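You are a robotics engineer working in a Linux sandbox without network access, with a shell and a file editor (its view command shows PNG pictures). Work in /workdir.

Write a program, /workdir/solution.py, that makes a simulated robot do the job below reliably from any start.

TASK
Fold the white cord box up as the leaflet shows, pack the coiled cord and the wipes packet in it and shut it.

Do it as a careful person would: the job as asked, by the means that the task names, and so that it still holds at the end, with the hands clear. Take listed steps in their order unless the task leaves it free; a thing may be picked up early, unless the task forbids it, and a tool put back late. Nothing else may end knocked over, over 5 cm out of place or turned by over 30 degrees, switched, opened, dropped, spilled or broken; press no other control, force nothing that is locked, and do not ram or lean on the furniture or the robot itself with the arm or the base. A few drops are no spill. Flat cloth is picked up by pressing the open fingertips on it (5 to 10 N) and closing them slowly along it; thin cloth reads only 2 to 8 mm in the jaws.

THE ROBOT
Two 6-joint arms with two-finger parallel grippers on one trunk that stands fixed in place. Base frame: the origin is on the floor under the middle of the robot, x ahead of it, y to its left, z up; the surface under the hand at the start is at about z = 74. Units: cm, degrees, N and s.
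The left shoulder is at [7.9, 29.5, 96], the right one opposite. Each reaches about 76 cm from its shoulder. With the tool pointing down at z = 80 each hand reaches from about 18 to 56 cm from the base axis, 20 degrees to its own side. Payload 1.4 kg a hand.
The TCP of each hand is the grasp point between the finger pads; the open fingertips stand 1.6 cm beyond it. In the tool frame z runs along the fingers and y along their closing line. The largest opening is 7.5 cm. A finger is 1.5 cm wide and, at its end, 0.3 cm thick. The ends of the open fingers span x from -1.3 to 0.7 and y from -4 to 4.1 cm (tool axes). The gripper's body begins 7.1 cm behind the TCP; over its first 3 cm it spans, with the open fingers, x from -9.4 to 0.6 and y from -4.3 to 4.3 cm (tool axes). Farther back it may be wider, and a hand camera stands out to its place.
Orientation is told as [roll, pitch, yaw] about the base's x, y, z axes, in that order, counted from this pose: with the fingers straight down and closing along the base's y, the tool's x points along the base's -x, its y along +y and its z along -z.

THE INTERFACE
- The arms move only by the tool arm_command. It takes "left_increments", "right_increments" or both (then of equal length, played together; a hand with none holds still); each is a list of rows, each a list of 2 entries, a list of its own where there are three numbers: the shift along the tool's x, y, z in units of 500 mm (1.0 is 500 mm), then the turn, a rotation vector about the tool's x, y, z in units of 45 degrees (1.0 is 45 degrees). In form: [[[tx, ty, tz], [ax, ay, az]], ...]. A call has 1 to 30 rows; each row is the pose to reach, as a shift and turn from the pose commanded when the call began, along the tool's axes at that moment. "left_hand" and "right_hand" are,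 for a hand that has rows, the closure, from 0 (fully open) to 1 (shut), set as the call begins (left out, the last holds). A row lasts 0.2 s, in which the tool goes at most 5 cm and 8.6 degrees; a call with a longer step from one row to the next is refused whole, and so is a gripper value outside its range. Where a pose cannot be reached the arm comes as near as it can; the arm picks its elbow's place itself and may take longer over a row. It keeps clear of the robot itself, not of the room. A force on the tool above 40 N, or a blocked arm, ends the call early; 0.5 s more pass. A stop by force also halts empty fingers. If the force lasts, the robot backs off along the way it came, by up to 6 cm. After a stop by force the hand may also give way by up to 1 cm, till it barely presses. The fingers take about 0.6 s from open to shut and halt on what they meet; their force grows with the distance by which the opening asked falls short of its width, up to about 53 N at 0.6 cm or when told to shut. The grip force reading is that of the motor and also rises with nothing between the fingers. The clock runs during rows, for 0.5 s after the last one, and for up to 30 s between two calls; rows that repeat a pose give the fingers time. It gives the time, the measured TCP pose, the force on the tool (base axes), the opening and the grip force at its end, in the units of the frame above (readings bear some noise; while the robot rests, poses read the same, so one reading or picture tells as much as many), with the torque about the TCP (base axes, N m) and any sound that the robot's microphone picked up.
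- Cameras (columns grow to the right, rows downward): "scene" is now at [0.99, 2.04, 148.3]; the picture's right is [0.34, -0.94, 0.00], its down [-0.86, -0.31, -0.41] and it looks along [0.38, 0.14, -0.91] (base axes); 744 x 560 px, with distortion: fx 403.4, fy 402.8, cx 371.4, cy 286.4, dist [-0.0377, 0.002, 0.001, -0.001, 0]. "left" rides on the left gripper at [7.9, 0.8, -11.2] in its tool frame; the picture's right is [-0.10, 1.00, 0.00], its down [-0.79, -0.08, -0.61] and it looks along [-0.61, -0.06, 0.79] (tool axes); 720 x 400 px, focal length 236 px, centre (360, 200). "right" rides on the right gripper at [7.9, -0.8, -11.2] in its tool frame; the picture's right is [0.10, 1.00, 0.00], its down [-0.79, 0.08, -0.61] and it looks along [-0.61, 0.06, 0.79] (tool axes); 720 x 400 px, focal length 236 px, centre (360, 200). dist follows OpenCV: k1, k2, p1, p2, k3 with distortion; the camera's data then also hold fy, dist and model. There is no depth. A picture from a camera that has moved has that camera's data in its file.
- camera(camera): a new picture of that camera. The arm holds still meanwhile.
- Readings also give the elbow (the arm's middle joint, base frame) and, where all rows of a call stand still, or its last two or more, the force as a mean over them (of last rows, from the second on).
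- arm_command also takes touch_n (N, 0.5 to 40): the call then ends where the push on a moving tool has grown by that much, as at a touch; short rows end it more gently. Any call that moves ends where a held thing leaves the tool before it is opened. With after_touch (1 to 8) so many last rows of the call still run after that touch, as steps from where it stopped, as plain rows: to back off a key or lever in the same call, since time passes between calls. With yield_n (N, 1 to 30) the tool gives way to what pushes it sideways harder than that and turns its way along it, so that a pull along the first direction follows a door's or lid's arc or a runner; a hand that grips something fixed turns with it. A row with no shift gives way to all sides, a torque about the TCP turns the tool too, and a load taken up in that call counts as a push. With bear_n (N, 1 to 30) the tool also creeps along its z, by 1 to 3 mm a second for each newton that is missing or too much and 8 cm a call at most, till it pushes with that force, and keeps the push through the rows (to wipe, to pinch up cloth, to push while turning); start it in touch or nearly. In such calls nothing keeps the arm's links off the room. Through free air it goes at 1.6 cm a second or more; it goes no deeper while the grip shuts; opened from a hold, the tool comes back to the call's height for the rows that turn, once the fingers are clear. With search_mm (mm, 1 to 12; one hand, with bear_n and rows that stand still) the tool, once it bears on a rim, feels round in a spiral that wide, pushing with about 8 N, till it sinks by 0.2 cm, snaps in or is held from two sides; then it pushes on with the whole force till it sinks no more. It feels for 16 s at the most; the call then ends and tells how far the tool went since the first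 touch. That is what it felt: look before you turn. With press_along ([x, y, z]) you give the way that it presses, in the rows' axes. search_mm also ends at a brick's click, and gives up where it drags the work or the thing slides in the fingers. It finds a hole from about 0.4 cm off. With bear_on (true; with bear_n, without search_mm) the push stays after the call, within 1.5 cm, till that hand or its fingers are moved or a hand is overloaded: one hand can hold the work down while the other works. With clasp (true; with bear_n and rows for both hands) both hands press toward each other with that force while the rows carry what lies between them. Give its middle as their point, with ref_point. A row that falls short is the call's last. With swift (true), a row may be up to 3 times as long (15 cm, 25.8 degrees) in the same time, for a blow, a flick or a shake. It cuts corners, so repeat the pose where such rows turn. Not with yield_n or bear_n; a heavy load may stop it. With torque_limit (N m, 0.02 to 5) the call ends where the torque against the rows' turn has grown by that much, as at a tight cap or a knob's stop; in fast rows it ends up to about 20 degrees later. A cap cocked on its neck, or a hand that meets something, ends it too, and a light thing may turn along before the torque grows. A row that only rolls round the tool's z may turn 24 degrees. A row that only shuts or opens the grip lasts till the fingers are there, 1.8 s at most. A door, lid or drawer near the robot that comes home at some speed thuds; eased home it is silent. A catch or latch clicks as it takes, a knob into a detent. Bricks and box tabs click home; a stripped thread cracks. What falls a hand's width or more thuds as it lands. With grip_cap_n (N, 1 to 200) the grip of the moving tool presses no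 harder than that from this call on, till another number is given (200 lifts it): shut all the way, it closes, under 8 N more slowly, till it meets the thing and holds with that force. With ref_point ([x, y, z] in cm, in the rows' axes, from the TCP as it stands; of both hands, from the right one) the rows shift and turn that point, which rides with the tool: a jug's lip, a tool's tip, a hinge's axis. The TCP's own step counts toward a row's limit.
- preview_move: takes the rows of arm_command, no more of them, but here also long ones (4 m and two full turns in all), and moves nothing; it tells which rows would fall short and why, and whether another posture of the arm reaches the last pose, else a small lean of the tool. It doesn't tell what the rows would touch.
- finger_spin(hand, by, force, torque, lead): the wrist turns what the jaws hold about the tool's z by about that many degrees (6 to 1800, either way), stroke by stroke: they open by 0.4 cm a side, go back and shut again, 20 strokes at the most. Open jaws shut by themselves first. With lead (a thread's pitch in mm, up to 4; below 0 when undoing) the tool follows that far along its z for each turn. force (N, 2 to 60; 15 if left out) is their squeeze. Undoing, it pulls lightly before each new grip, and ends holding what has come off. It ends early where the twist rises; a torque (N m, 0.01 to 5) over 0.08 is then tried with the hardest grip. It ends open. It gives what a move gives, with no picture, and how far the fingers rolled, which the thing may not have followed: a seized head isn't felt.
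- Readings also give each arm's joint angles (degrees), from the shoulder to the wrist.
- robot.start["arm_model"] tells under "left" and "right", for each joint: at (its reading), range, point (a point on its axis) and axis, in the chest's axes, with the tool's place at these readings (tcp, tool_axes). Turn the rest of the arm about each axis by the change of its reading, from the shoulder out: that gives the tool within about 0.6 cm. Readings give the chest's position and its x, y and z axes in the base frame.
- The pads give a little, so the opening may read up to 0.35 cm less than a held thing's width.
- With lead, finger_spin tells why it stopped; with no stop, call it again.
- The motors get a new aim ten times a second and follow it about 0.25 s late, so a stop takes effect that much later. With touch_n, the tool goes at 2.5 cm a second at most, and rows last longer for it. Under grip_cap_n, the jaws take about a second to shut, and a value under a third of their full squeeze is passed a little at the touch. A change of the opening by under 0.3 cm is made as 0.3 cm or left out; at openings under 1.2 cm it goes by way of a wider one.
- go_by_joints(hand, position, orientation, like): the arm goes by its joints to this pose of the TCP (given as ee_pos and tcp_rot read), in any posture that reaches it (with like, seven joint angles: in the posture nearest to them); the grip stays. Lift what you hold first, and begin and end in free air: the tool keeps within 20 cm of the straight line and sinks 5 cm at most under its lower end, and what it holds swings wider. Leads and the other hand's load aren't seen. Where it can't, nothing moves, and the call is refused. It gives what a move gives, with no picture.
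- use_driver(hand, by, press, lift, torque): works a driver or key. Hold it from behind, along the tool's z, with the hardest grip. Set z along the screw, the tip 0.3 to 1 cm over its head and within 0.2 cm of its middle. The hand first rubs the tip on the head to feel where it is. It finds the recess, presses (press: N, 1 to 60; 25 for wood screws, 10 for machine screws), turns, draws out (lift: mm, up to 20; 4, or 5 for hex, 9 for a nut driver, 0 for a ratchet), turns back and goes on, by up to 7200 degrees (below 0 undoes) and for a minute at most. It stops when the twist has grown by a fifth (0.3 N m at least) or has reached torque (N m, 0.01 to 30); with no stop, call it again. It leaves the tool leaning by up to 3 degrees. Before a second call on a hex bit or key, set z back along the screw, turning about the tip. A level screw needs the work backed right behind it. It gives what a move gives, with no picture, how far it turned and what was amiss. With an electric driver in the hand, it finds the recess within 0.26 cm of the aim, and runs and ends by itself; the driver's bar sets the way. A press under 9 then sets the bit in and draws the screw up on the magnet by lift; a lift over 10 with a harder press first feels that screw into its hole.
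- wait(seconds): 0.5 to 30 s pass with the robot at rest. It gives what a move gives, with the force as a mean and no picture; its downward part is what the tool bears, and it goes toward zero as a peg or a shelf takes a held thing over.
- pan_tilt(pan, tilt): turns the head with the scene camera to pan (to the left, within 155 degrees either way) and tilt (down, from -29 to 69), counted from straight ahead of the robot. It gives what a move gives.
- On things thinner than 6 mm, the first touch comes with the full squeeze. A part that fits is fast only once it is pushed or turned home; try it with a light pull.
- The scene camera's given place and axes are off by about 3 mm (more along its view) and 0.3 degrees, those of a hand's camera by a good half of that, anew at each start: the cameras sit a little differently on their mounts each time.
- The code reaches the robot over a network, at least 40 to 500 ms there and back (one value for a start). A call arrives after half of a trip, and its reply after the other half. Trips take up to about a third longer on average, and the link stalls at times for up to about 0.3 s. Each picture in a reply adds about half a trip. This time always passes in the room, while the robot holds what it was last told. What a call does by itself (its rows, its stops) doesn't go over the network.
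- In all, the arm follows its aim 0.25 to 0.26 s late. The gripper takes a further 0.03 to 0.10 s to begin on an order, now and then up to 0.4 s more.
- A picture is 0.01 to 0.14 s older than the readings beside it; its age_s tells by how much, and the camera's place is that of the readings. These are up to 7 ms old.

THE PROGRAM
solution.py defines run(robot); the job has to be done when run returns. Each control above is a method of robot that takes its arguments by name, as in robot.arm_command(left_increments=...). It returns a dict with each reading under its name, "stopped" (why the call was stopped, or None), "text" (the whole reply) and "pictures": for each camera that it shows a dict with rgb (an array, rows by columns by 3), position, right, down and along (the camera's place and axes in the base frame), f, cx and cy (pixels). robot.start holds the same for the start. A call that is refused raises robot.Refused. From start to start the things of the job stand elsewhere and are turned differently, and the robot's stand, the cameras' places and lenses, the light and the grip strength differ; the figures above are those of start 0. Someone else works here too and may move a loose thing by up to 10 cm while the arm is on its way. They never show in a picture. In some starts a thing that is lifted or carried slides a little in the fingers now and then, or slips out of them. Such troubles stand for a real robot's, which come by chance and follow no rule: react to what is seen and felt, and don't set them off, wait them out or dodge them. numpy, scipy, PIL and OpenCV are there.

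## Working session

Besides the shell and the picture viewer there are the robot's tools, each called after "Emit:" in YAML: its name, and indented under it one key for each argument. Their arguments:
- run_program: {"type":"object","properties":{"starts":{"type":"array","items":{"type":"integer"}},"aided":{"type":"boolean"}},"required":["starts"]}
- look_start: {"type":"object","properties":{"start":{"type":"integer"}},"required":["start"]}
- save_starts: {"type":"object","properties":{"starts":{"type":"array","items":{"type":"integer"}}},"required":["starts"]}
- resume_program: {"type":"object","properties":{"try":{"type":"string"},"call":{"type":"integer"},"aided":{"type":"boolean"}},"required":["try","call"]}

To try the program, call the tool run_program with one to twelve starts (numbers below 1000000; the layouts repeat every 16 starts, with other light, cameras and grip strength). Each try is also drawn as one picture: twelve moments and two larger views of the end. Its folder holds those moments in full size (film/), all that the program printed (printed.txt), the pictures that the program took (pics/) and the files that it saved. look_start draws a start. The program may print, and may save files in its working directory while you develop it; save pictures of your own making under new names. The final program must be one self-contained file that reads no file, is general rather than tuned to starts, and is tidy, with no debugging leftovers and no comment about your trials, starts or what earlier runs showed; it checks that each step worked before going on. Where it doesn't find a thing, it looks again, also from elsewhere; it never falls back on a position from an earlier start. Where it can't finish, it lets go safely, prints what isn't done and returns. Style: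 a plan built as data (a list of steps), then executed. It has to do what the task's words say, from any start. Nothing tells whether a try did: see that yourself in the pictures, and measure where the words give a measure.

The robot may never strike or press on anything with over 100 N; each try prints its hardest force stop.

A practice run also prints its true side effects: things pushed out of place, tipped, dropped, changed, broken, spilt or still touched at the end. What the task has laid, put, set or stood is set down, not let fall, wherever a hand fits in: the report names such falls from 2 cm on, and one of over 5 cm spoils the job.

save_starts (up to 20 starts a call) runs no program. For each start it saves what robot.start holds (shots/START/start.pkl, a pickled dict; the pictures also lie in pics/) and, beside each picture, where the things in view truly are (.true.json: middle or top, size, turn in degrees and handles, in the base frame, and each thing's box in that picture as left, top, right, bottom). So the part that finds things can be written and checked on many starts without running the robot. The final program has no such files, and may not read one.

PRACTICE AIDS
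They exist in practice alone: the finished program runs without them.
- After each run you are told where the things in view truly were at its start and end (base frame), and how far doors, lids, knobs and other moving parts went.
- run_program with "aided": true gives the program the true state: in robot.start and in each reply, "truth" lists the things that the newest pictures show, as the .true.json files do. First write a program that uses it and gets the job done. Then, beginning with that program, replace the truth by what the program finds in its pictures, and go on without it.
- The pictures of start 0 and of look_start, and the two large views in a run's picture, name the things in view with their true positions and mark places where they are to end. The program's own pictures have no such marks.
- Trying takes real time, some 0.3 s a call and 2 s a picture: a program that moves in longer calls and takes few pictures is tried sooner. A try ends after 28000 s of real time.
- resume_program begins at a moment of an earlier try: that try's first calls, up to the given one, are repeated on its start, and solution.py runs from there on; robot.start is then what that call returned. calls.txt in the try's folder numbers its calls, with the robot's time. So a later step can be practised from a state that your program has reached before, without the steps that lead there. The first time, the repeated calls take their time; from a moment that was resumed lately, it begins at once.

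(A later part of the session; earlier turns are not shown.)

```bash
cd /workdir && grep -n 'PREVIEW' runs/087_start50/log.txt | cut -c1-420; grep -v 'aside:\|rise:' runs/087_start50/log.txt | sed -n '18,75p' | cut -c1-170; tail -3 runs/087_start50/calls.txt; grep -c preview runs/087_start50/calls.txt
```

```text
19:   PREVIEW 328 every row is in reach
25:   PREVIEW 338 right hand would fall short: row 3 (row 3: the arm would meet the other arm; short by 0.5 cm and 0.0 degrees; no clear posture reaches the last pose from here; it does with the tool turned by [11.0, 11.0, 1.0] degrees about the base axes)
327 LOC 33.6 0.9 y88.4 Ls82 Rs84 Lf86 Rf86 Lb89 Rb86 F8 T5 I5 || Ls82 Rs85 Lf85 Rf84 Lb92 Rb89 F8 T4 I4 | 33.5 1.0 74.1 y88.6 t0 C(47.1 42.1 74.8 y-107 t0) W(52.7 -21.8 7
   PREVIEW 328 every row is in reach
329 close_front:1251>roll_front_wall>raise_front_wall:1178  r(0.3 6.9 8.7) e(0.3 -0.8 0.1) p(-0 -2 0) w0.00 | Ls82 Rs84 Lf88 Rf88 Lb92 Rb89 F83 T6 I5 | 33.5 1.0 74.1 y88.
331 close_front:1251>roll_front_wall>raise_front_wall:1179  r(0.3 9.2 8.8) e(0.3 -0.8 0.1) p(-0 -2 0) w5.82 | Ls82 Rs84 Lf91 Rf89 Lb92 Rb89 F88 T6 I5 | 33.5 1.0 74.1 y88.
333 roll_front_wall:1219>raise_front_wall>press_wall:1161  r(0.2 7.8 8.6) e(0.2 0.2 0.3) p(-0 -2 0) w5.80 | Ls82 Rs83 Lf101 Rf105 Lb92 Rb89 F92 T13 I10 | 33.5 1.0 74.1 y8
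335 roll_front_wall:1219>raise_front_wall>press_wall:1161  r(0.1 7.4 8.4) e(0.1 -0.1 0.2) p(-0 -3 -2) w5.80 | Ls82 Rs83 Lf105 Rf108 Lb92 Rb89 F92 T15 I12 | 33.5 1.0 74.1 
337 roll_front_wall:1219>raise_front_wall>press_wall:1161  r(0.1 6.2 7.5) e(0.1 -0.2 -0.1) p(-0 -3 -2) w5.80 | Ls81 Rs83 Lf105 Rf110 Lb92 Rb89 F92 T36 I13 | 33.5 1.0 74.1
   PREVIEW 338 right hand would fall short: row 3 (row 3: the arm would meet the other arm; short by 0.5 cm and 0.0 degrees; no clear posture reaches the last pose from h
339 roll_front_wall:1223>roll_over_ears>press_wall:1161  l(-2.3 -0.6 -0.2) e(-1.0 0.6 -0.5) p(0 0 -20) w0.00 | Ls81 Rs83 Lf105 Rf110 Lb92 Rb89 F92 T37 I13 | 33.5 1.0 74.1
341 roll_front_wall:1223>roll_over_ears>press_wall:1161  r(0.1 5.5 6.8) e(0.1 -0.1 -0.0) p(-0 -3 -2) w5.80 | Ls81 Rs83 Lf105 Rf112 Lb92 Rb91 F92 T51 I13 | 33.5 1.0 74.1 y
343 roll_front_wall:1223>roll_over_ears>press_wall:1161  r(0.1 5.1 6.2) e(0.1 -0.0 0.3) p(-0 -3 -2) w5.80 | Ls82 Rs83 Lf106 Rf112 Lb92 Rb91 F92 T58 I14 | 33.5 1.0 74.1 y8
345 roll_front_wall:1223>roll_over_ears>press_wall:1161  r(0.0 5.0 5.9) e(0.0 -0.1 0.0) p(-0 -3 -5) w5.80 | Ls82 Rs83 Lf106 Rf112 Lb92 Rb91 F92 T59 I17 | 33.5 1.0 74.1 y8
347 roll_front_wall:1223>roll_over_ears>press_wall:1161  r(0.0 5.0 5.8) e(0.0 -0.7 0.3) p(-0 -3 -5) w5.80 | Ls83 Rs83 Lf107 Rf110 Lb92 Rb91 F92 T61 I18 | 33.5 1.0 74.1 y8
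349 roll_front_wall:1223>roll_over_ears>press_wall:1161  r(0.1 5.1 5.6) e(0.1 -0.6 0.1) p(-0 -3 -5) w5.82 | Ls83 Rs83 Lf107 Rf107 Lb92 Rb91 F92 T63 I19 | 33.5 1.0 74.1 y8
351 roll_front_wall:1223>roll_over_ears>press_wall:1161  r(0.2 5.1 5.5) e(0.2 -0.5 -0.0) p(-0 -1 -5) w5.82 | Ls84 Rs84 Lf107 Rf107 Lb92 Rb91 F92 T63 I19 | 33.5 1.0 74.1 y
353 roll_front_wall:1223>roll_over_ears>press_wall:1161  r(0.2 5.2 5.5) e(0.2 -0.5 -0.0) p(-0 -0 -5) w5.82 | Ls84 Rs84 Lf107 Rf107 Lb92 Rb90 F92 T64 I19 | 33.5 1.0 74.1 y
355 roll_front_wall:1223>roll_over_ears>press_wall:1161  r(0.1 5.4 5.5) e(0.1 -0.3 -0.0) p(-0 1 -5) w5.85 | Ls84 Rs84 Lf106 Rf106 Lb92 Rb90 F91 T65 I19 | 33.5 1.0 74.1 y8
357 roll_front_wall:1223>roll_over_ears>press_wall:1161  r(0.2 5.7 4.9) e(0.2 -0.7 -0.4) p(-0 1 -5) w5.85 | Ls88 Rs87 Lf100 Rf98 Lb92 Rb89 F86 T79 I19 | 33.5 1.0 74.1 y88
359 roll_front_wall:1223>roll_over_ears>press_wall:1161  r(0.1 6.6 5.2) e(0.1 0.1 0.0) p(-0 2 -2) w5.85 | Ls87 Rs87 Lf89 Rf88 Lb92 Rb89 F76 T84 I18 | 33.5 1.0 74.1 y88.4 
361 roll_front_wall:1223>roll_over_ears>press_wall:1161  r(0.1 6.8 5.2) e(0.1 -0.4 0.3) p(-0 2 -2) w5.85 | Ls88 Rs88 Lf88 Rf88 Lb92 Rb89 F74 T84 I18 | 33.5 1.0 74.1 y88.4
363 roll_front_wall:1223>roll_over_ears>press_wall:1161  r(0.0 7.1 5.0) e(0.0 -0.1 0.0) p(-0 2 -2) w5.85 | Ls88 Rs88 Lf88 Rf88 Lb92 Rb89 F73 T87 I18 | 33.5 1.0 74.1 y88.4
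365 roll_front_wall:1223>roll_over_ears>press_wall:1161  r(0.1 7.2 4.8) e(0.1 -0.8 0.3) p(-0 2 -2) w5.85 | Ls90 Rs90 Lf88 Rf88 Lb92 Rb89 F71 T91 I18 | 33.5 1.0 74.1 y88.4
367 roll_front_wall:1223>roll_over_ears>press_wall:1161  r(0.0 7.4 4.7) e(0.0 -0.5 0.2) p(-0 3 -3) w5.88 | Ls90 Rs90 Lf88 Rf88 Lb92 Rb89 F71 T92 I18 | 33.5 1.0 74.1 y88.6
369 roll_front_wall:1223>roll_over_ears>press_wall:1161  r(-0.0 7.4 4.7) e(-0.0 -0.5 0.2) p(-0 4 -4) w5.88 | Ls90 Rs90 Lf88 Rf88 Lb92 Rb89 F71 T92 I18 | 33.5 1.0 74.1 y88
371 roll_front_wall:1223>roll_over_ears>press_wall:1161  r(-0.0 7.4 4.7) e(-0.0 -0.5 0.1) p(-0 5 -7) w5.88 | Ls90 Rs90 Lf88 Rf88 Lb92 Rb89 F71 T92 I18 | 33.5 1.0 74.1 y88
373 roll_front_wall:1223>roll_over_ears>press_wall:1161  r(-0.0 7.5 4.7) e(-0.0 -0.5 0.1) p(-0 5 -9) w5.88 | Ls90 Rs90 Lf88 Rf88 Lb92 Rb89 F71 T91 I18 | 33.5 1.0 74.1 y88
376 close_front:1251>roll_front_wall>roll_over_ears:1189  r(-0.1 7.5 7.4) e(-0.1 0.3 -0.1) p(0 0 0) w5.82 | Ls83 Rs86 Lf87 Rf87 Lb92 Rb89 F72 T62 I9 | 33.5 1.0 74.1 y88.5
378 roll_front_wall:1223>roll_over_ears>press_wall:1161  r(-0.1 6.4 6.5) e(-0.1 0.2 0.1) p(0 0 0) w5.82 | Ls83 Rs86 Lf89 Rf88 Lb92 Rb89 F78 T71 I10 | 33.5 1.0 74.1 y88.5 
380 roll_front_wall:1223>roll_over_ears>press_wall:1161  r(-0.1 5.8 5.5) e(-0.1 -0.0 0.4) p(0 0 0) w5.82 | Ls86 Rs86 Lf96 Rf89 Lb92 Rb89 F83 T78 I13 | 33.5 1.0 74.1 y88.5
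382 roll_front_wall:1223>roll_over_ears>press_wall:1161  r(-0.0 5.6 5.3) e(-0.0 -0.2 0.2) p(1 -0 1) w5.82 | Ls86 Rs86 Lf98 Rf91 Lb92 Rb89 F85 T78 I13 | 33.5 1.0 74.1 y88.
384 roll_front_wall:1223>roll_over_ears>press_wall:1161  r(-0.1 5.4 4.7) e(-0.1 -0.3 0.6) p(1 -0 1) w5.82 | Ls89 Rs88 Lf99 Rf93 Lb92 Rb89 F87 T85 I14 | 33.5 1.0 74.1 y88.
386 roll_front_wall:1223>roll_over_ears>press_wall:1161  r(-0.0 5.3 4.3) e(-0.0 -0.4 0.2) p(1 0 -3) w5.82 | Ls90 Rs89 Lf101 Rf95 Lb92 Rb89 F90 T86 I14 | 33.5 1.0 74.1 y88
388 roll_front_wall:1223>roll_over_ears>press_wall:1161  r(0.1 5.5 4.0) e(0.1 -0.2 -0.1) p(1 1 -3) w5.85 | Ls91 Rs90 Lf100 Rf94 Lb92 Rb89 F89 T91 I15 | 33.5 1.0 74.1 y88.
390 roll_over_ears:1191>press_inner_wall_down>press_wall:1161  r(0.3 4.7 3.7) e(0.3 -0.1 0.4) p(1 1 -3) w4.03 | Ls92 Rs90 Lf95 Rf89 Lb92 Rb89 F86 T92 I22 | 33.5 1.0 74.1 
392 roll_over_ears:1191>press_inner_wall_down>press_wall:1161  r(0.2 4.7 3.4) e(0.2 -0.1 0.1) p(1 0 -6) w4.03 | Ls92 Rs90 Lf94 Rf89 Lb92 Rb89 F86 T91 I29 | 33.5 1.0 74.1 
394 roll_over_ears:1191>press_inner_wall_down>press_wall:1161  r(0.5 4.8 1.9) e(0.5 -0.1 -0.6) p(1 0 -6) w3.77 | Ls91 Rs89 Lf91 Rf90 Lb92 Rb89 F88 T92 I46 | 33.5 1.0 74.1
396 roll_over_ears:1191>press_inner_wall_down>press_wall:1161  r(0.4 4.8 2.1) e(0.4 -0.2 -0.5) p(0 1 -3) w3.72 | Ls89 Rs89 Lf90 Rf90 Lb92 Rb89 F88 T93 I45 | 33.5 1.0 74.1
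398 roll_over_ears:1191>press_inner_wall_down>press_wall:1161  r(0.3 4.9 2.4) e(0.3 -0.1 -0.1) p(-0 1 -0) w3.72 | Ls89 Rs89 Lf90 Rf90 Lb92 Rb89 F88 T93 I42 | 33.5 1.0 74.
400 roll_over_ears:1191>press_inner_wall_down>press_wall:1161  r(0.1 4.8 2.6) e(0.1 -0.2 0.1) p(-0 2 1) w3.72 | Ls89 Rs89 Lf90 Rf90 Lb92 Rb89 F88 T93 I40 | 33.5 1.0 74.1 
402 roll_over_ears:1191>press_inner_wall_down>press_wall:1161  r(-0.0 5.1 2.2) e(-0.0 -0.1 0.3) p(-0 2 1) w3.25 | Ls90 Rs90 Lf90 Rf90 Lb92 Rb89 F88 T97 I44 | 33.5 1.0 74.
404 roll_over_ears:1191>press_inner_wall_down>press_wall:1161  r(-0.1 5.1 2.1) e(-0.1 -0.2 0.2) p(-0 2 -2) w3.25 | Ls90 Rs90 Lf90 Rf90 Lb92 Rb89 F88 T97 I44 | 33.5 1.0 74
406 roll_over_ears:1191>press_inner_wall_down>press_wall:1161  r(0.0 5.5 1.7) e(0.0 -0.0 0.3) p(-0 2 -2) w2.44 | Ls90 Rs90 Lf90 Rf90 Lb92 Rb89 F89 T98 I57 | 33.5 1.0 74.1
409 close_front:1251>roll_front_wall>ease:984  r(0.0 5.3 1.5) e(0.0 -0.3 -0.0) p(0 0 0) w2.76 | Ls90 Rs90 Lf90 Rf90 Lb92 Rb89 F88 T97 I55 | 33.5 1.0 74.1 y88.6 t0
410 close_front:1251>roll_front_wall:1225  l(-1.8 -1.0 0.1) e(-0.6 0.3 -0.2) p(0 0 -9) w0.00 | Ls90 Rs90 Lf90 Rf90 Lb92 Rb89 F89 T97 I59 | 33.5 1.0 74.1 y88.6 t0
411 close_front:1251>roll_front_wall:1226  l(-0.6 3.4 6.8) e(0.7 -0.1 0.1) p(0 0 0) w0.00 | Ls90 Rs90 Lf90 Rf90 Lb92 Rb71 F89 T97 I59 | 33.5 1.0 74.1 y89.0 t0
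414 close_front:1251>roll_front_wall:1229  r(0.1 5.1 1.7) e(0.1 -0.3 0.0) p(0 0 0) w2.24 | Ls90 Rs90 Lf90 Rf90 Lb92 Rb71 F89 T97 I62 | 33.5 1.2 74.3 y89.0 t1
   STOP 415 stopped in row 1 (right hand): the held thing left the tool; the commanded pose is now the measured one
415 close_front:1251>roll_front_wall:1229  r(0.1 5.8 1.7) e(0.1 0.1 0.0) p(0 0 0) w1.40 | Ls89 Rs89 Lf90 Rf90 Lb91 Rb71 F90 T78 I101 | 33.5 1.2 74.2 y88.6 t0
416 close_front:1251>roll_front_wall:1229  l(-4.4 34.1 24.4) e(0.1 0.1 0.0) p(0 0 0) w0.00 r(0.2 5.9 1.7) e(0.2 0.2 0.0) p(0 0 0) w1.40 | Ls89 Rs89 Lf90 Rf90 Lb91 Rb71 F9
417 close_front:1254>click_tabs:1235  r(0.0 6.1 1.8) e(0.0 0.1 -0.2) p(0 0 0) w1.43 | Ls89 Rs89 Lf90 Rf90 Lb91 Rb71 F90 T79 I100 | 33.5 1.2 74.2 y88.6 t0
   SOUND 418 heard: click, click
418 close_front:1254>click_tabs:1236  r(-0.0 6.1 1.9) e(-0.0 0.2 -0.1) p(0 0 0) w0.91 | Ls89 Rs89 Lf90 Rf90 Lb91 Rb71 F90 T80 I100 | 33.5 1.0 74.2 y88.4 t0
419 close_front:1254>click_tabs:1236  r(-0.0 6.1 1.9) e(-0.0 0.2 -0.1) p(0 0 0) w0.91 | Ls89 Rs89 Lf90 Rf90 Lb91 Rb71 F90 T80 I100 | 33.5 0.9 74.2 y88.6 t0
420 close_front:1254>click_tabs:1239  r(-0.1 6.3 1.5) e(-0.1 0.3 0.4) p(0 0 -18) w0.91 | Ls89 Rs89 Lf90 Rf90 Lb91 Rb71 F90 T80 I100 | 33.5 0.9 74.1 y88.6 t0
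421 close_front:1254>click_tabs>ease:984  r(-0.0 6.2 1.7) e(-0.0 0.2 0.6) p(0 0 0) w0.88 | Ls89 Rs89 Lf90 Rf90 Lb91 Rb71 F90 T80 I100 | 33.5 0.9 74.2 y88.6 t0
422 close_front:1254>click_tabs:1241  r(-0.1 6.1 1.8) e(-0.1 0.1 0.7) p(0 0 0) w2.00 | Ls89 Rs89 Lf90 Rf90 Lb91 Rb71 F90 T80 I99 | 33.5 0.9 74.2 y88.6 t0
423 close_front:1254>click_tabs:1244  r(-0.1 6.1 1.8) e(-0.1 0.1 0.7) p(0 0 0) w3.98 | Ls89 Rs89 Lf90 Rf90 Lb91 Rb71 F90 T80 I99 | 33.5 0.9 74.2 y88.6 t0
==== end 11 True T80 | 33.5 0.9 74.2 y89.1 t0 C(47.1 42.1 74.8 y-107 t0) W(52.7 -21.8 74.8 y-180 t0)
485 881.8 s arm_command
486 884.4 s arm_command
487 884.7 s camera
48
```

```bash
cd /workdir && ls && wc -l src/*.py && cat mk.sh && ls runs | tail -5
```

```text
ba.py
ba2.py
body.py
e1.py
e_tmp.py
err.py
err2.py
final.py
fits.pkl
head.py
kin.py
lg.sh
lib0.py
lib1.py
mk.sh
mock.py
mockall.sh
mos.py
old
per.py
pics
reach.py
reach2.py
rl.sh
runs
shots
sl.sh
solution.py
src
start0
sub.py
t1.py
t2.py
t3.py
v
vis.py
  102 src/a_geom.py
  168 src/b_arm.py
  116 src/c_card.py
  272 src/d_see.py
  196 src/e_rig.py
  200 src/f_job.py
  350 src/g_fold.py
  296 src/h_pack.py
   60 src/i_plan.py
  130 src/x_dev.py
 1890 total
# mk.sh final | mk.sh [checkpoint file] ; env STOP, MAXFAIL, EXP
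cat src/[a-i]_*.py > final.py
if [ "$1" = final ]; then cp final.py solution.py; python3 -c "import solution"; exit; fi
cat final.py src/x_dev.py $EXP > solution.py
echo "STOP=${STOP:-100};MAXFAIL=${MAXFAIL:-4}" >> solution.py
python3 - "$1" <<'Q'
import sys,base64,zlib,pickle
f=sys.argv[1]
if f:
    b=open(f,'rb').read();print('resume at call',pickle.loads(b)['n'])
    open('solution.py','a').write('\nSTATE=%r\n'%base64.b64encode(zlib.compress(b)))
else: open('solution.py','a').write('\nSTATE=None\n')
Q
cd /tmp && python3 -c "import runpy;runpy.run_path('/workdir/solution.py')"
086_start53
086_start56
086_start57
086_start58
087_start50
```

```bash
cd /workdir && cat src/f_job.py src/e_rig.py src/b_arm.py
```

```text
# ---------------------------------------------------------------- moving about the box
# Spots are written for the left hand, in a frame at the box whose first axis points away from the robot;
# for the right hand they are mirrored.

OTHER = {"left": "right", "right": "left"}
ASIDE = {side: pose((30, 35 * SIGN[side], 100), DOWN) for side in HANDS}
HEAD_TURNS = ((3, 60), (20, 65), (-14, 65))
FAR_CORNER = (-0.6, -0.17, 0)               # of the shut fingertips, in tool axes
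NO_PUSH = (0, 0, 0)
ELBOW_BENT = 40                             # degrees; a straighter arm is hard to steer


def lean(roll=0, pitch=0, yaw=0):
    """Fingers down, then yawed, pitched (below 0: pointing ahead) and rolled (below 0: pointing inward)."""
    return turn((1, 0, 0), roll) @ turn((0, 1, 0), pitch) @ turn((0, 0, 1), yaw) @ DOWN


def mirror(side):
    return np.diag([1.0, SIGN[side], 1.0, 1.0])


def back(distance):
    """In tool axes, a step back along the fingers."""
    return pose((0, 0, -distance))


def tip_height(tool):
    return apply(tool, (0, 0, TIP))[2] - TABLE_Z


def polar(radius, degrees):
    return radius * np.array([np.cos(np.radians(degrees)), np.sin(np.radians(degrees))])


def steps(first, last, spacing):
    return np.linspace(first, last, int(np.ceil(abs(last - first) / spacing)) + 1)


def expect(condition, otherwise):
    if not condition:
        raise Failure(otherwise)


class Hands:
    """Keeps track of the box, and moves the hands about it."""

    def __init__(self, robot):
        self.rig = Rig(robot)
        self.box = None
        self.angles = {}                    # of the folds made so far
        self.guesses = []                   # other angles that the step in hand may have left
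        self.locked = {}                    # the angles that can no longer change
        self.curled = False                 # whether the inner wall has been bent, which pictures hardly show
        self.view = None

    def locate(self):
        """Find the box near where it was, else anywhere, else with the head turned."""
        for head in HEAD_TURNS:
            self.view = view = self.rig.scene_view(head)
            shapes = [{**self.angles, **guess, **self.locked} for guess in [{}] + self.guesses]
            if self.box is None:
                found = search_box(view, {}, (38, 5), range(-180, 180, 6))
            else:
                yaws = heading(self.box) + np.arange(-90, 91, 6)
                found = (best_of(track_box(view, self.box, shape, self.locked) for shape in shapes)
                         or best_of(search_box(view, shape, self.box[:2, 3], yaws, self.locked) for shape in shapes))
            if found:
                _, self.box, self.angles = found
                return
        raise Failure("the box is not to be seen")

    def measure(self, name):
        """The angle of a fold in the last picture."""
        self.angles[name] = scan_fold(self.view, self.box, self.angles, name)
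        return self.angles[name]

    def confirm(self, name, low, high):
        """With the hands aside, see that a fold rests between two angles."""
        self.aside()
        self.locate()
        angle = self.angles.get(name, 0)
        expect(low <= angle <= high or low <= self.measure(name) <= high, "the %s rests at %.0f degrees" % (name, angle))

    @property
    def frame(self):
        return self.box @ flat_pose(0, 0, -90 if "left back ear" in self.angles and heading(self.box) > 45 else 0)

    def spot(self, side, tip, rotation, push=NO_PUSH, offset=(0, 0, 0)):
        frame = self.frame @ mirror(side)
        return Spot(frame @ finger_pose(tip, rotation, offset) @ mirror(side), frame[:3, :3] @ push)

    def grip_at(self, side, tip, rotation):
        """The same, as a tool pose in the box frame."""
        return inverse(self.box) @ self.spot(side, tip, rotation).pose

    def go(self, side, *way, **options):
        """way: (tip, rotation[, push[, offset]]) for each spot."""
        self.rig.move({side: [self.spot(side, *spot) for spot in way]}, **options)

    def follow(self, side, tools, **options):
        self.rig.move({side: [Spot(tool) for tool in tools]}, **options)

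    def reachable(self, side, *tools):
        arm = self.rig.arms[side]
        return all(miss < 0.1 and q[2] > ELBOW_BENT and arm.clearance(q) > self.rig.berth
                   for q, miss in (arm.joints_for(tool, arm.aim) for tool in tools))

    def leant(self, side, tool, most):
        """The pose, leant about the fingertips toward the shoulder or away from the stand till it is in reach; or None."""
        tip = apply(tool, (0, 0, TIP))
        axes = np.cross(tip - self.rig.arms[side].points[0], (0, 0, 1)), (0, 1, 0)
        tools = (hinge_pose(tip, axis, angle) @ tool for angle in np.arange(0, most + 1, 2) for axis in axes)
        return next((tool for tool in tools if self.reachable(side, tool)), None)

    def within_reach(self, side, tool):
        leant = self.leant(side, tool, 40)
        expect(leant is not None, "the %s arm cannot reach %s" % (side, np.round(tool[:3, 3])))
        return leant

    def first_reachable(self, side, angles, tools):
        """The first of these angles for which the hand can reach all of tools(angle)."""
        angle = next((angle for angle in angles if self.reachable(side, *tools(angle))), None)
        expect(angle is not None, "the %s arm cannot follow the fold" % side)
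        return angle

    def ease(self, side):
        if self.rig.arms[side].push.any():
            self.follow(side, [self.rig.target[side]])

    def retreat(self, side, tools):
        """Stop pushing, and go by these poses as far as the arm reaches."""
        self.ease(side)
        tools = list(takewhile(lambda tool: tool is not None, (self.leant(side, tool, 40) for tool in tools)))
        if tools:
            self.follow(side, tools, step=2)

    def rise(self, side, height=8):
        """Go straight up till the fingertips are this high over the table."""
        tool = self.rig.target[side]
        self.retreat(side, [up(lift) @ tool for lift in steps(0, max(0, height - tip_height(tool)), 2)[1:]])

    def withdraw(self, side, distance):
        """Draw the fingers back along themselves."""
        self.retreat(side, [self.rig.target[side] @ back(length) for length in steps(0, distance, 2)[1:]])

    def free_height(self, side):
        """At which the fingertips pass over all that lies between the box and the hand's place aside."""
        return 19 if side == "left" and self.angles.get("back wall", 0) > 15 else 8

    def come_over(self, side, tool, **options):
        """Come from aside till the hand is some way above this pose."""
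        heights = max(self.free_height(side), tip_height(tool) + 7), tip_height(tool) + 7
        tools = [self.within_reach(side, up(height - tip_height(tool)) @ tool) for height in heights]
        self.follow(side, tools, step=3, swing=8, **options)

    def aside(self, *sides):
        """Take these hands, or both, out of the way and out of the picture."""
        sides = [side for side in sides or HANDS if not np.allclose(self.rig.target[side], ASIDE[side])]
        for side in sides:
            self.rise(side, self.free_height(side))
        if sides:
            self.rig.move({side: [Spot(ASIDE[side])] for side in sides}, step=4, swing=8)

    def approach(self, ways, opening):
        """Go by poses in the box frame, one list a hand, and see that the box has not been moved meanwhile."""
        self.rig.move({side: [Spot(self.within_reach(side, self.box @ tool)) for tool in way] for side, way in ways.items()},
                      {side: opening for side in ways}, step=4, swing=8)
        before = self.box
        self.locate()
        expect(close_to(before, self.box, 1.5, 5), "the box has been moved")

    def hold(self, side, u, v, rotation, force, inward=0):
        """Press the card to the table with the shut fingertips, and see where the box is then."""
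        self.approach({side: [up(7.7) @ self.grip_at(side, (u, v, 0.3), rotation)]}, 0)
        self.hold_at_once(side, u, v, rotation, force, inward)

    def hold_at_once(self, side, u, v, rotation, force, inward=0):
        """The same without a look beforehand, for a box that lies aslant on the other hand's fingertips."""
        self.bear_down(side, self.spot(side, (u, v, 0.3), rotation, (0, -inward, -force)))
        self.locate()

    def bear_down(self, side, spot):
        tool = self.within_reach(side, spot.pose)
        self.rise(side)
        self.follow(side, [self.within_reach(side, up(height) @ tool) for height in (7.7, 1.7)], grips={side: 0})
        self.rig.move({side: [Spot(up(-0.1) @ tool), Spot(tool, spot.push * (0, 0, 1)), Spot(tool, spot.push)]}, step=0.5)
        self.rig.holder = side

    def take_wall(self, side, grip, opening, force):
        """Come down on a standing wall and pinch it. grip: the tool's pose in the box frame."""
        self.approach({side: [up(6) @ grip]}, opening)
        self.follow(side, [self.box @ grip])
        self.rig.settle(side)
        self.rig.grip(side, 0, grip_cap_n=force)
        self.check_pinch(side, "wall")

    def check_pinch(self, side, name):
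        expect(0.08 < self.rig.arms[side].width < 1.5, "the %s is not between the fingers" % name)


# ---------------------------------------------------------------- both arms and the cameras

def finger_pose(tip, rotation, offset=(0, 0, 0)):
    """Tool pose that puts the fingertips' middle (plus an offset in tool axes) at a point."""
    return pose(np.asarray(tip, float) - rotation @ (np.array([0, 0, TIP]) + offset), rotation)


class Spot:
    """A pose of the real fingers, and the force that they exert there."""

    def __init__(self, tool, push=(0, 0, 0)):
        self.pose = tool
        self.push = np.asarray(push, float)


class Rig:
    """Moves the real fingers to poses in the room, and takes pictures."""

    def __init__(self, robot):
        self.robot = robot
        self.arms = {side: Arm(side, robot.start) for side in HANDS}
        self.target = {side: arm.true_pose() for side, arm in self.arms.items()}
        self.head = None
        self.camera_lift = 0.0
        self.clicks = 0
        self.berth = BERTH                  # grows while a step is tried again, if a hand has come too near
        self.carrying = False               # whether it matters when a held thing leaves the jaws
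        self.holder = None                  # the hand that last held the work down

    def take(self, reply):
        for arm in self.arms.values():
            arm.read(reply)
        return self.listen(reply)

    def listen(self, reply):
        self.clicks += sum(line.count("click") for line in re.findall(r"heard.*", reply["text"]))
        return reply

    def wait(self, seconds):
        self.take(self.robot.wait(seconds=seconds))

    def start_over(self):
        """Aim from where the hands are, with no push."""
        for side, arm in self.arms.items():
            arm.aim, arm.lead, arm.push = arm.q.copy(), np.zeros(6), np.zeros(3)
            self.target[side] = arm.true_pose()

    def go_home(self, side, position):
        """Go by the joints to a place in free air, fingers down. This sets the commanded pose anew after a move fell short."""
        self.take(self.robot.go_by_joints(hand=side, position=position.tolist(), orientation=[0, 0, 0], like=self.robot.start[side + "_joint angles"]))
        self.arms[side].command = pose(position, DOWN)
        self.start_over()

    def send(self, commands, grips=None, **options):
        """Play lists of nominal poses, one list a hand."""
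        count = max(len(rows) for rows in commands.values())
        rows = {side: poses + poses[-1:] * (count - len(poses)) for side, poses in commands.items()}
        last = {side: self.arms[side].command for side in rows}
        fine = {side: [] for side in rows}
        for i in range(count):
            parts = {side: between(last[side], rows[side][i], 4.8, 8.2) for side in rows}
            for side, part in parts.items():
                fine[side] += part + part[-1:] * (max(map(len, parts.values())) - len(part))
                last[side] = rows[side][i]
        while any(fine.values()):
            increments, closures, ahead = {}, {}, {}
            for side, poses in fine.items():
                arm = self.arms[side]
                rows = [inverse(arm.command) @ row for row in poses[:30]]
                increments[side + "_increments"] = [[(row[:3, 3] / 50).tolist(), (to_rotvec(row[:3, :3]) / 45).tolist()] for row in rows]
                if grips and side in grips:
                    closures[side + "_hand"] = float(np.clip(1 - grips[side] / 7.5, 0, 1))
                ahead[side], arm.command = inverse(arm.reading) @ arm.command, poses[:30][-1]
            if self.holder not in (None, *fine) and self.arms[self.holder].push.any():
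                self.make_room(self.holder, increments)
            reply = self.take(self.robot.arm_command(**increments, **closures, **options))
            still = not np.round(list(increments.values()), 6).any()
            stopped = reply["stopped"] or next(iter(re.findall(r".*out of reach.*", "" if still else reply["text"])), None)
            if not stopped:
                fine = {side: poses[30:] for side, poses in fine.items()}
                continue
            fine = {side: fine.get(side, [self.arms[side].command]) for side in (HANDS if reply["stopped"] else fine)}
            self.berth += 0.7 * ("robot's body" in stopped)
            for side in fine:
                self.arms[side].command = self.arms[side].reading @ (np.eye(4) if reply["stopped"] else ahead[side])
            if "left the tool" not in stopped or self.carrying:
                raise (Jolt if "force on the tool" in stopped else Failure)("a move was cut short: " + stopped)
            row = int(re.search(r"row (\d+)", stopped).group(1))
            return self.send({side: poses[row - 1:] or poses[-1:] for side, poses in fine.items()}, grips, **options)

    def make_room(self, side, increments):
        """Lean a hand outward about its fingertips till the other hand's rows keep clear of it."""
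        for _ in range(3):
            if "other arm" not in self.robot.preview_move(**increments)["text"]:
                return
            tool = self.target[side]
            self.move({side: [Spot(hinge_pose(apply(tool, (0, 0, TIP)), (1, 0, 0), -4 * SIGN[side]) @ tool, self.arms[side].push)]})

    def move(self, ways, grips=None, step=2.5, swing=6.0, rest=0, **options):
        """Take each hand through its list of spots. grips: opening in cm, set as the move begins."""
        commands = {}
        for side, way in ways.items():
            arm, last = self.arms[side], self.target[side]
            path, pushes = [], [arm.push]
            for spot in way:
                part = between(last, spot.pose, step, swing)
                part += part[-1:] * (int(np.linalg.norm(spot.push - pushes[-1]) / 3) + 1 - len(part))
                path += part
                pushes += list(np.linspace(pushes[-1], spot.push, len(part) + 1)[1:])
                last = spot.pose
            commands[side] = arm.commands(path, pushes[1:])
            commands[side] += commands[side][-1:] * rest
            self.target[side] = last
        self.send(commands, grips, **options)

    def grip(self, side, opening, **options):
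        """Open or shut the fingers, and wait till they have come to rest. Gives the opening reached."""
        arm = self.arms[side]
        for attempt in range(6):
            before = arm.width
            self.send({side: [arm.command] * 3}, {side: opening}, **options)
            if abs(arm.width - opening) < 0.35 or attempt and abs(arm.width - before) < 0.05:
                break
        return arm.width

    def settle(self, *sides, within=0.2):
        """In free air, nudge the joints till the fingertips are at their target."""
        for _ in range(5):
            off = [side for side in sides if np.linalg.norm(self.tip_error(side)) > within]
            if not off:
                break
            self.send({side: [self.arms[side].correct()] * 2 for side in off})

    def press_to(self, side, tool, opening, limit, within=0.2):
        """Take the fingertips to a pose against the card's spring, pushing as hard as it takes, up to a limit."""
        arm = self.arms[side]
        with self.pressing(side):
            self.move({side: [Spot(tool, arm.push)]}, {side: opening}, step=0.5)
            for _ in range(4):
                if np.linalg.norm(self.tip_error(side)) < within:
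                    break
                self.send({side: [arm.adapt(limit)] * 2})

    @contextmanager
    def pressing(self, side):
        """When card gives way at once, the fingertips meet the table and both arms stop. Only the other hand then pushes on."""
        try:
            yield
        except Jolt:
            self.arms[side].push = np.zeros(3)
            self.move({hand: [Spot(self.target[hand], arm.push)] for hand, arm in self.arms.items()})

    def tip_error(self, side):
        return apply(self.arms[side].true_pose(), (0, 0, TIP)) - apply(self.target[side], (0, 0, TIP))

    def scene_view(self, head):
        if head != self.head:
            self.take(self.robot.pan_tilt(pan=head[0], tilt=head[1]))
            self.wait(0.5)
            self.head = head
        view = View(self.listen(self.robot.camera(camera="scene"))["pictures"]["scene"])
        view.pose = up(self.camera_lift) @ view.pose
        return view

    def hand_view(self, side):
        self.wait(0.5)
        arm, view = self.arms[side], View(self.listen(self.robot.camera(camera=side))["pictures"][side])
        view.pose = arm.true_pose() @ arm.camera_shift @ inverse(arm.reading) @ view.pose
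        return view

    def sight(self, side, box, angles):
        """Learn where a hand really is from its picture of the card. Tells if the picture served."""
        arm, view = self.arms[side], self.hand_view(side)
        guess = arm.true_pose()
        mount, outline = inverse(guess) @ view.pose, Outline(box, angles, view.pose[:3, 3])
        points = outline.points(box, angles)
        points = points[:, view.inside(view.project(points[0])) & ~outline.ridge]
        ridge = np.zeros(points.shape[1], bool)

        def fit(start):
            def draw(x):
                return view.project(points, start @ small_pose(x) @ mount)
            x, covariance = fit_edges(view, draw, ridge, np.array([4, 4, 4, 1, 1, 1.0]), (30, 20, 10, 5, 3, 2, 2))
            return *support(view, draw(x), ridge), start @ small_pose(x), covariance
        if len(ridge) < 60:
            return False
        starts = product((0, -4, 4), (0, -4, 4), *[(0,)] * 4) if len(arm.sightings) < 2 else [np.zeros(6)]
        borne, belied, seen, covariance = max((fit(guess @ small_pose(start)) for start in starts), key=lambda f: f[0] - f[1])
        if borne < max(50, 8 * belied, 0.4 * len(ridge)):
            return False
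        covariance = 4 * covariance + np.diag([0.12, 0.12, 0.12, 0.05, 0.05, 0.05]) ** 2
        arm.sightings.append((arm.q, arm.play, seen, np.linalg.cholesky(np.linalg.inv(covariance)).T))
        arm.learn()
        return True

# ---------------------------------------------------------------- one arm

JOINTS = [0, 1, 3, 4, 5, 6]                 # the readings' joints that really move
FRICTION = np.array([0.40, 1.25, 0.85, 0.70, 0.62, 0.65])   # degrees a joint trails its command
STIFFNESS = np.array([80.0, 80.0, 80.0, 10.0, 10.0, 10.0])  # N m a radian
TRAIL_BIAS = np.array([0.0, 0.0, -0.2, 0.0, 0.0, 0.0])
# Prior spread of: joint offsets (6), base turn and shift (6), tool turn and shift (6), backlash (6)
ERROR_SPREAD = np.array([2, 3, 3, 3, 3, 3, .7, 1.2, .7, 1.5, 1, 1, 1.5, .5, 2, .25, .25, .25, .25, .05, .05, .1, .1, .15])
STAND = (14.4, 85.0)                        # x of the front and z of the top of the robot's own stand
BERTH = 1.0                                 # how far the hands are to stay from it
HAND_BALLS = np.array([(8.3, 0, -12.7, 3.2), (-2, 2.2, -4.4, 5.4), (-2, -2.2, -4.4, 5.4), (-8.2, 0, -9.5, 5.5)])    # x, y, z, radius


class Arm:
    """Kinematics of one arm, and the learned difference between its readings and its true pose."""

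    def __init__(self, side, start):
        model = start["arm_model"][side]
        chest = pose(start["chest position"], np.array(start["chest axes"], float).T)
        self.side = side
        self.zero = np.array(model["at"], float)[JOINTS]
        self.limits = np.array(model["range"], float)[JOINTS]
        self.points = apply(chest, np.array(model["point"])[JOINTS])
        self.axes = np.array(model["axis"], float)[JOINTS] @ chest[:3, :3].T
        self.axes /= np.linalg.norm(self.axes, axis=1)[:, None]
        self.home = chest @ pose(model["tcp"], Rotation.from_matrix(np.array(model["tool_axes"]).T).as_matrix())
        self.cross = np.array([[[0, -z, y], [z, 0, -x], [-y, x, 0]] for x, y, z in self.axes])
        self.cross2 = self.cross @ self.cross
        self.error = np.zeros(len(ERROR_SPREAD))
        self.sightings = []
        self.camera_shift = np.eye(4)       # of the hand's camera from its given place on the tool
        self.play = np.zeros(6)             # the side, -1 to 1, from which each joint came
        self.lead = np.zeros(6)             # how far each joint's command is ahead of its aim
        self.push = np.zeros(3)             # the force that the fingertips are to exert
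        self.q = None
        self.read(start)
        self.command = self.reading
        self.aim = self.sent = self.q.copy()

    def read(self, reply):
        self.reading = pose(reply[self.side + "_ee_pos"], rpy(*reply[self.side + "_tcp_rot"]))
        q = self.solve(self.reading, np.array(reply[self.side + "_joint angles"], float)[JOINTS], margin=-9)[0]
        self.moved = np.zeros(6) if self.q is None else q - self.q
        self.play = np.clip(self.play + self.moved / 0.3, -1, 1)
        self.q = q
        self.width = reply[self.side + "_gripper_width"]
        self.force = np.array(reply[self.side + "_ft_force"], float)

    def chain(self, q):
        """The nominal tool pose, and each joint's point and axis."""
        angles = np.radians(q - self.zero)
        turns = np.eye(3) + np.sin(angles)[:, None, None] * self.cross + (1 - np.cos(angles))[:, None, None] * self.cross2
        rotation, shift, points, axes = np.eye(3), np.zeros(3), [], []
        for point, axis, step in zip(self.points, self.axes, turns):
            points.append(rotation @ point + shift)
            axes.append(rotation @ axis)
            rotation = rotation @ step
            shift = points[-1] - rotation @ point
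        return pose(shift, rotation) @ self.home, np.array(points), np.array(axes)

    def solve(self, target, seed, margin=2.5):
        """Joint angles for a nominal pose, and by how much (cm) they miss it."""
        q = np.array(seed, float)
        for _ in range(40):
            tool, points, axes = self.chain(q)
            gap = np.r_[target[:3, 3] - tool[:3, 3], 0.2 * to_rotvec(target[:3, :3] @ tool[:3, :3].T)]
            if np.linalg.norm(gap) < 2e-3:
                break
            jacobian = np.r_[np.radians(np.cross(axes, tool[:3, 3] - points).T), 0.2 * axes.T]
            step = np.linalg.solve(jacobian.T @ jacobian + 1e-4 * np.eye(6), jacobian.T @ gap)
            moved = np.clip(q + step * min(1, 25 / np.abs(step).max()), self.limits[:, 0] + margin, self.limits[:, 1] - margin)
            if np.abs(moved - q).max() < 1e-3:
                break
            q = moved
        return q, np.linalg.norm(gap)

    def base_error(self, error):
        return pose(self.points[0]) @ small_pose(error[6:12]) @ pose(-self.points[0])

    def seen_pose(self, q, play, error):
        return self.base_error(error) @ self.chain(q + error[:6] - error[18:] * play)[0] @ small_pose(error[12:18])

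    def true_pose(self):
        return self.seen_pose(self.q, self.play, self.error)

    def joints_for(self, target, seed):
        """Joint readings at which the real fingers are at the target (backlash aside), and the miss."""
        nominal = inverse(self.base_error(self.error)) @ target @ inverse(small_pose(self.error[12:18]))
        offset = self.error[:6]
        self.limits += offset[:, None]
        q, miss = self.solve(nominal, seed + offset)
        self.limits -= offset[:, None]
        return q - offset, miss

    def clearance(self, q):
        """How far the hand stays from the robot's stand."""
        centres = apply(self.chain(q)[0], HAND_BALLS[:, :3])[:, ::2]
        return (np.linalg.norm(np.maximum(centres - STAND, 0), axis=1) - HAND_BALLS[:, 3]).min()

    def learn(self):
        """Fit the error model to all sightings: (joints, play, seen tool pose, weight matrix)."""
        def misfit(x):
            error = x * ERROR_SPREAD
            rows = [x]
            for q, play, seen, weight in self.sightings:
                gap = inverse(seen) @ self.seen_pose(q, play, error)
                rows.append(weight @ np.r_[to_rotvec(gap[:3, :3]), gap[:3, 3]])
            return np.concatenate(rows)
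        fit = least_squares(misfit, self.error / ERROR_SPREAD, loss="soft_l1", f_scale=2.0, max_nfev=12)
        self.error = fit.x * ERROR_SPREAD

    def shift_camera(self, distance):
        """The camera sits this much nearer to the fingertips than was thought; its place is least sure along its view."""
        shift = pose(distance * np.array([-0.35, 0, 1]))
        self.camera_shift = shift @ self.camera_shift
        self.sightings = [(q, play, seen @ inverse(shift), weight) for q, play, seen, weight in self.sightings]
        self.learn()

    def commands(self, path, pushes):
        """Nominal poses to command so that the real fingers follow the path and push, soft joints and all."""
        out = []
        for target, self.push in zip(path, pushes):
            q, miss = self.joints_for(target, self.aim)
            if miss > 0.25:
                raise Failure("the %s arm cannot reach %s" % (self.side, np.round(target[:3, 3], 1)))
            self.lead = np.clip(self.lead + (q - self.aim) * FRICTION / 0.15, -FRICTION, FRICTION)
            self.aim = q
            out.append(self.command_now())
        return out

    def give(self):
        """Degrees that each joint gives way for each newton at the fingertips."""
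        tool, points, axes = self.chain(self.aim)
        return np.degrees(np.cross(axes, apply(tool, (0, 0, TIP)) - points) / 100 / STIFFNESS[:, None])

    def command_now(self):
        self.sent = self.aim + self.lead + self.error[18:] * np.clip(self.lead / FRICTION, -1, 1) + self.give() @ self.push
        return self.chain(np.clip(self.sent + TRAIL_BIAS, self.limits[:, 0] + 0.7, self.limits[:, 1] - 0.7))[0]

    def tip_stiffness(self):
        """Force at the fingertips for each cm that they are pushed aside."""
        tool, points, axes = self.chain(self.aim)
        levers = np.cross(axes, apply(tool, (0, 0, TIP)) - points)
        return np.linalg.inv(levers.T @ (levers / STIFFNESS[:, None]) / 100)

    def adapt(self, limit):
        """Tell the load on the fingertips from the joints' friction, and aim anew with it."""
        give, ahead = self.give(), self.sent - self.q
        load = np.clip(give @ self.push, ahead - FRICTION, ahead + FRICTION)
        load = np.where(self.moved * np.sign(self.lead) > 0.1, ahead - np.sign(self.lead) * FRICTION, load)
        push = np.linalg.lstsq(give / FRICTION[:, None], load / FRICTION, rcond=None)[0]
        rest = np.clip(load - give @ push, -FRICTION, FRICTION)
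        self.push = np.minimum(push * min(1, limit / (np.linalg.norm(push) + 1e-9)), (limit, limit, 2))
        gap = self.aim + self.error[18:] * self.play - self.q
        self.lead = np.sign(np.where(np.abs(gap) > 0.06, gap, self.lead)) * FRICTION + 0.9 * rest
        return self.command_now()

    def correct(self):
        """The next command that takes the joints from where they stick to their aim."""
        gap = self.aim + self.error[18:] * self.play - self.q
        for j in range(6):
            if abs(gap[j]) > 0.06:
                same_way = gap[j] * self.lead[j] > 0
                self.lead[j] = self.lead[j] + gap[j] if same_way else np.sign(gap[j]) * FRICTION[j] * 0.95
        self.lead = np.clip(self.lead, -2.5 * FRICTION, 2.5 * FRICTION)
        return self.command_now()
```

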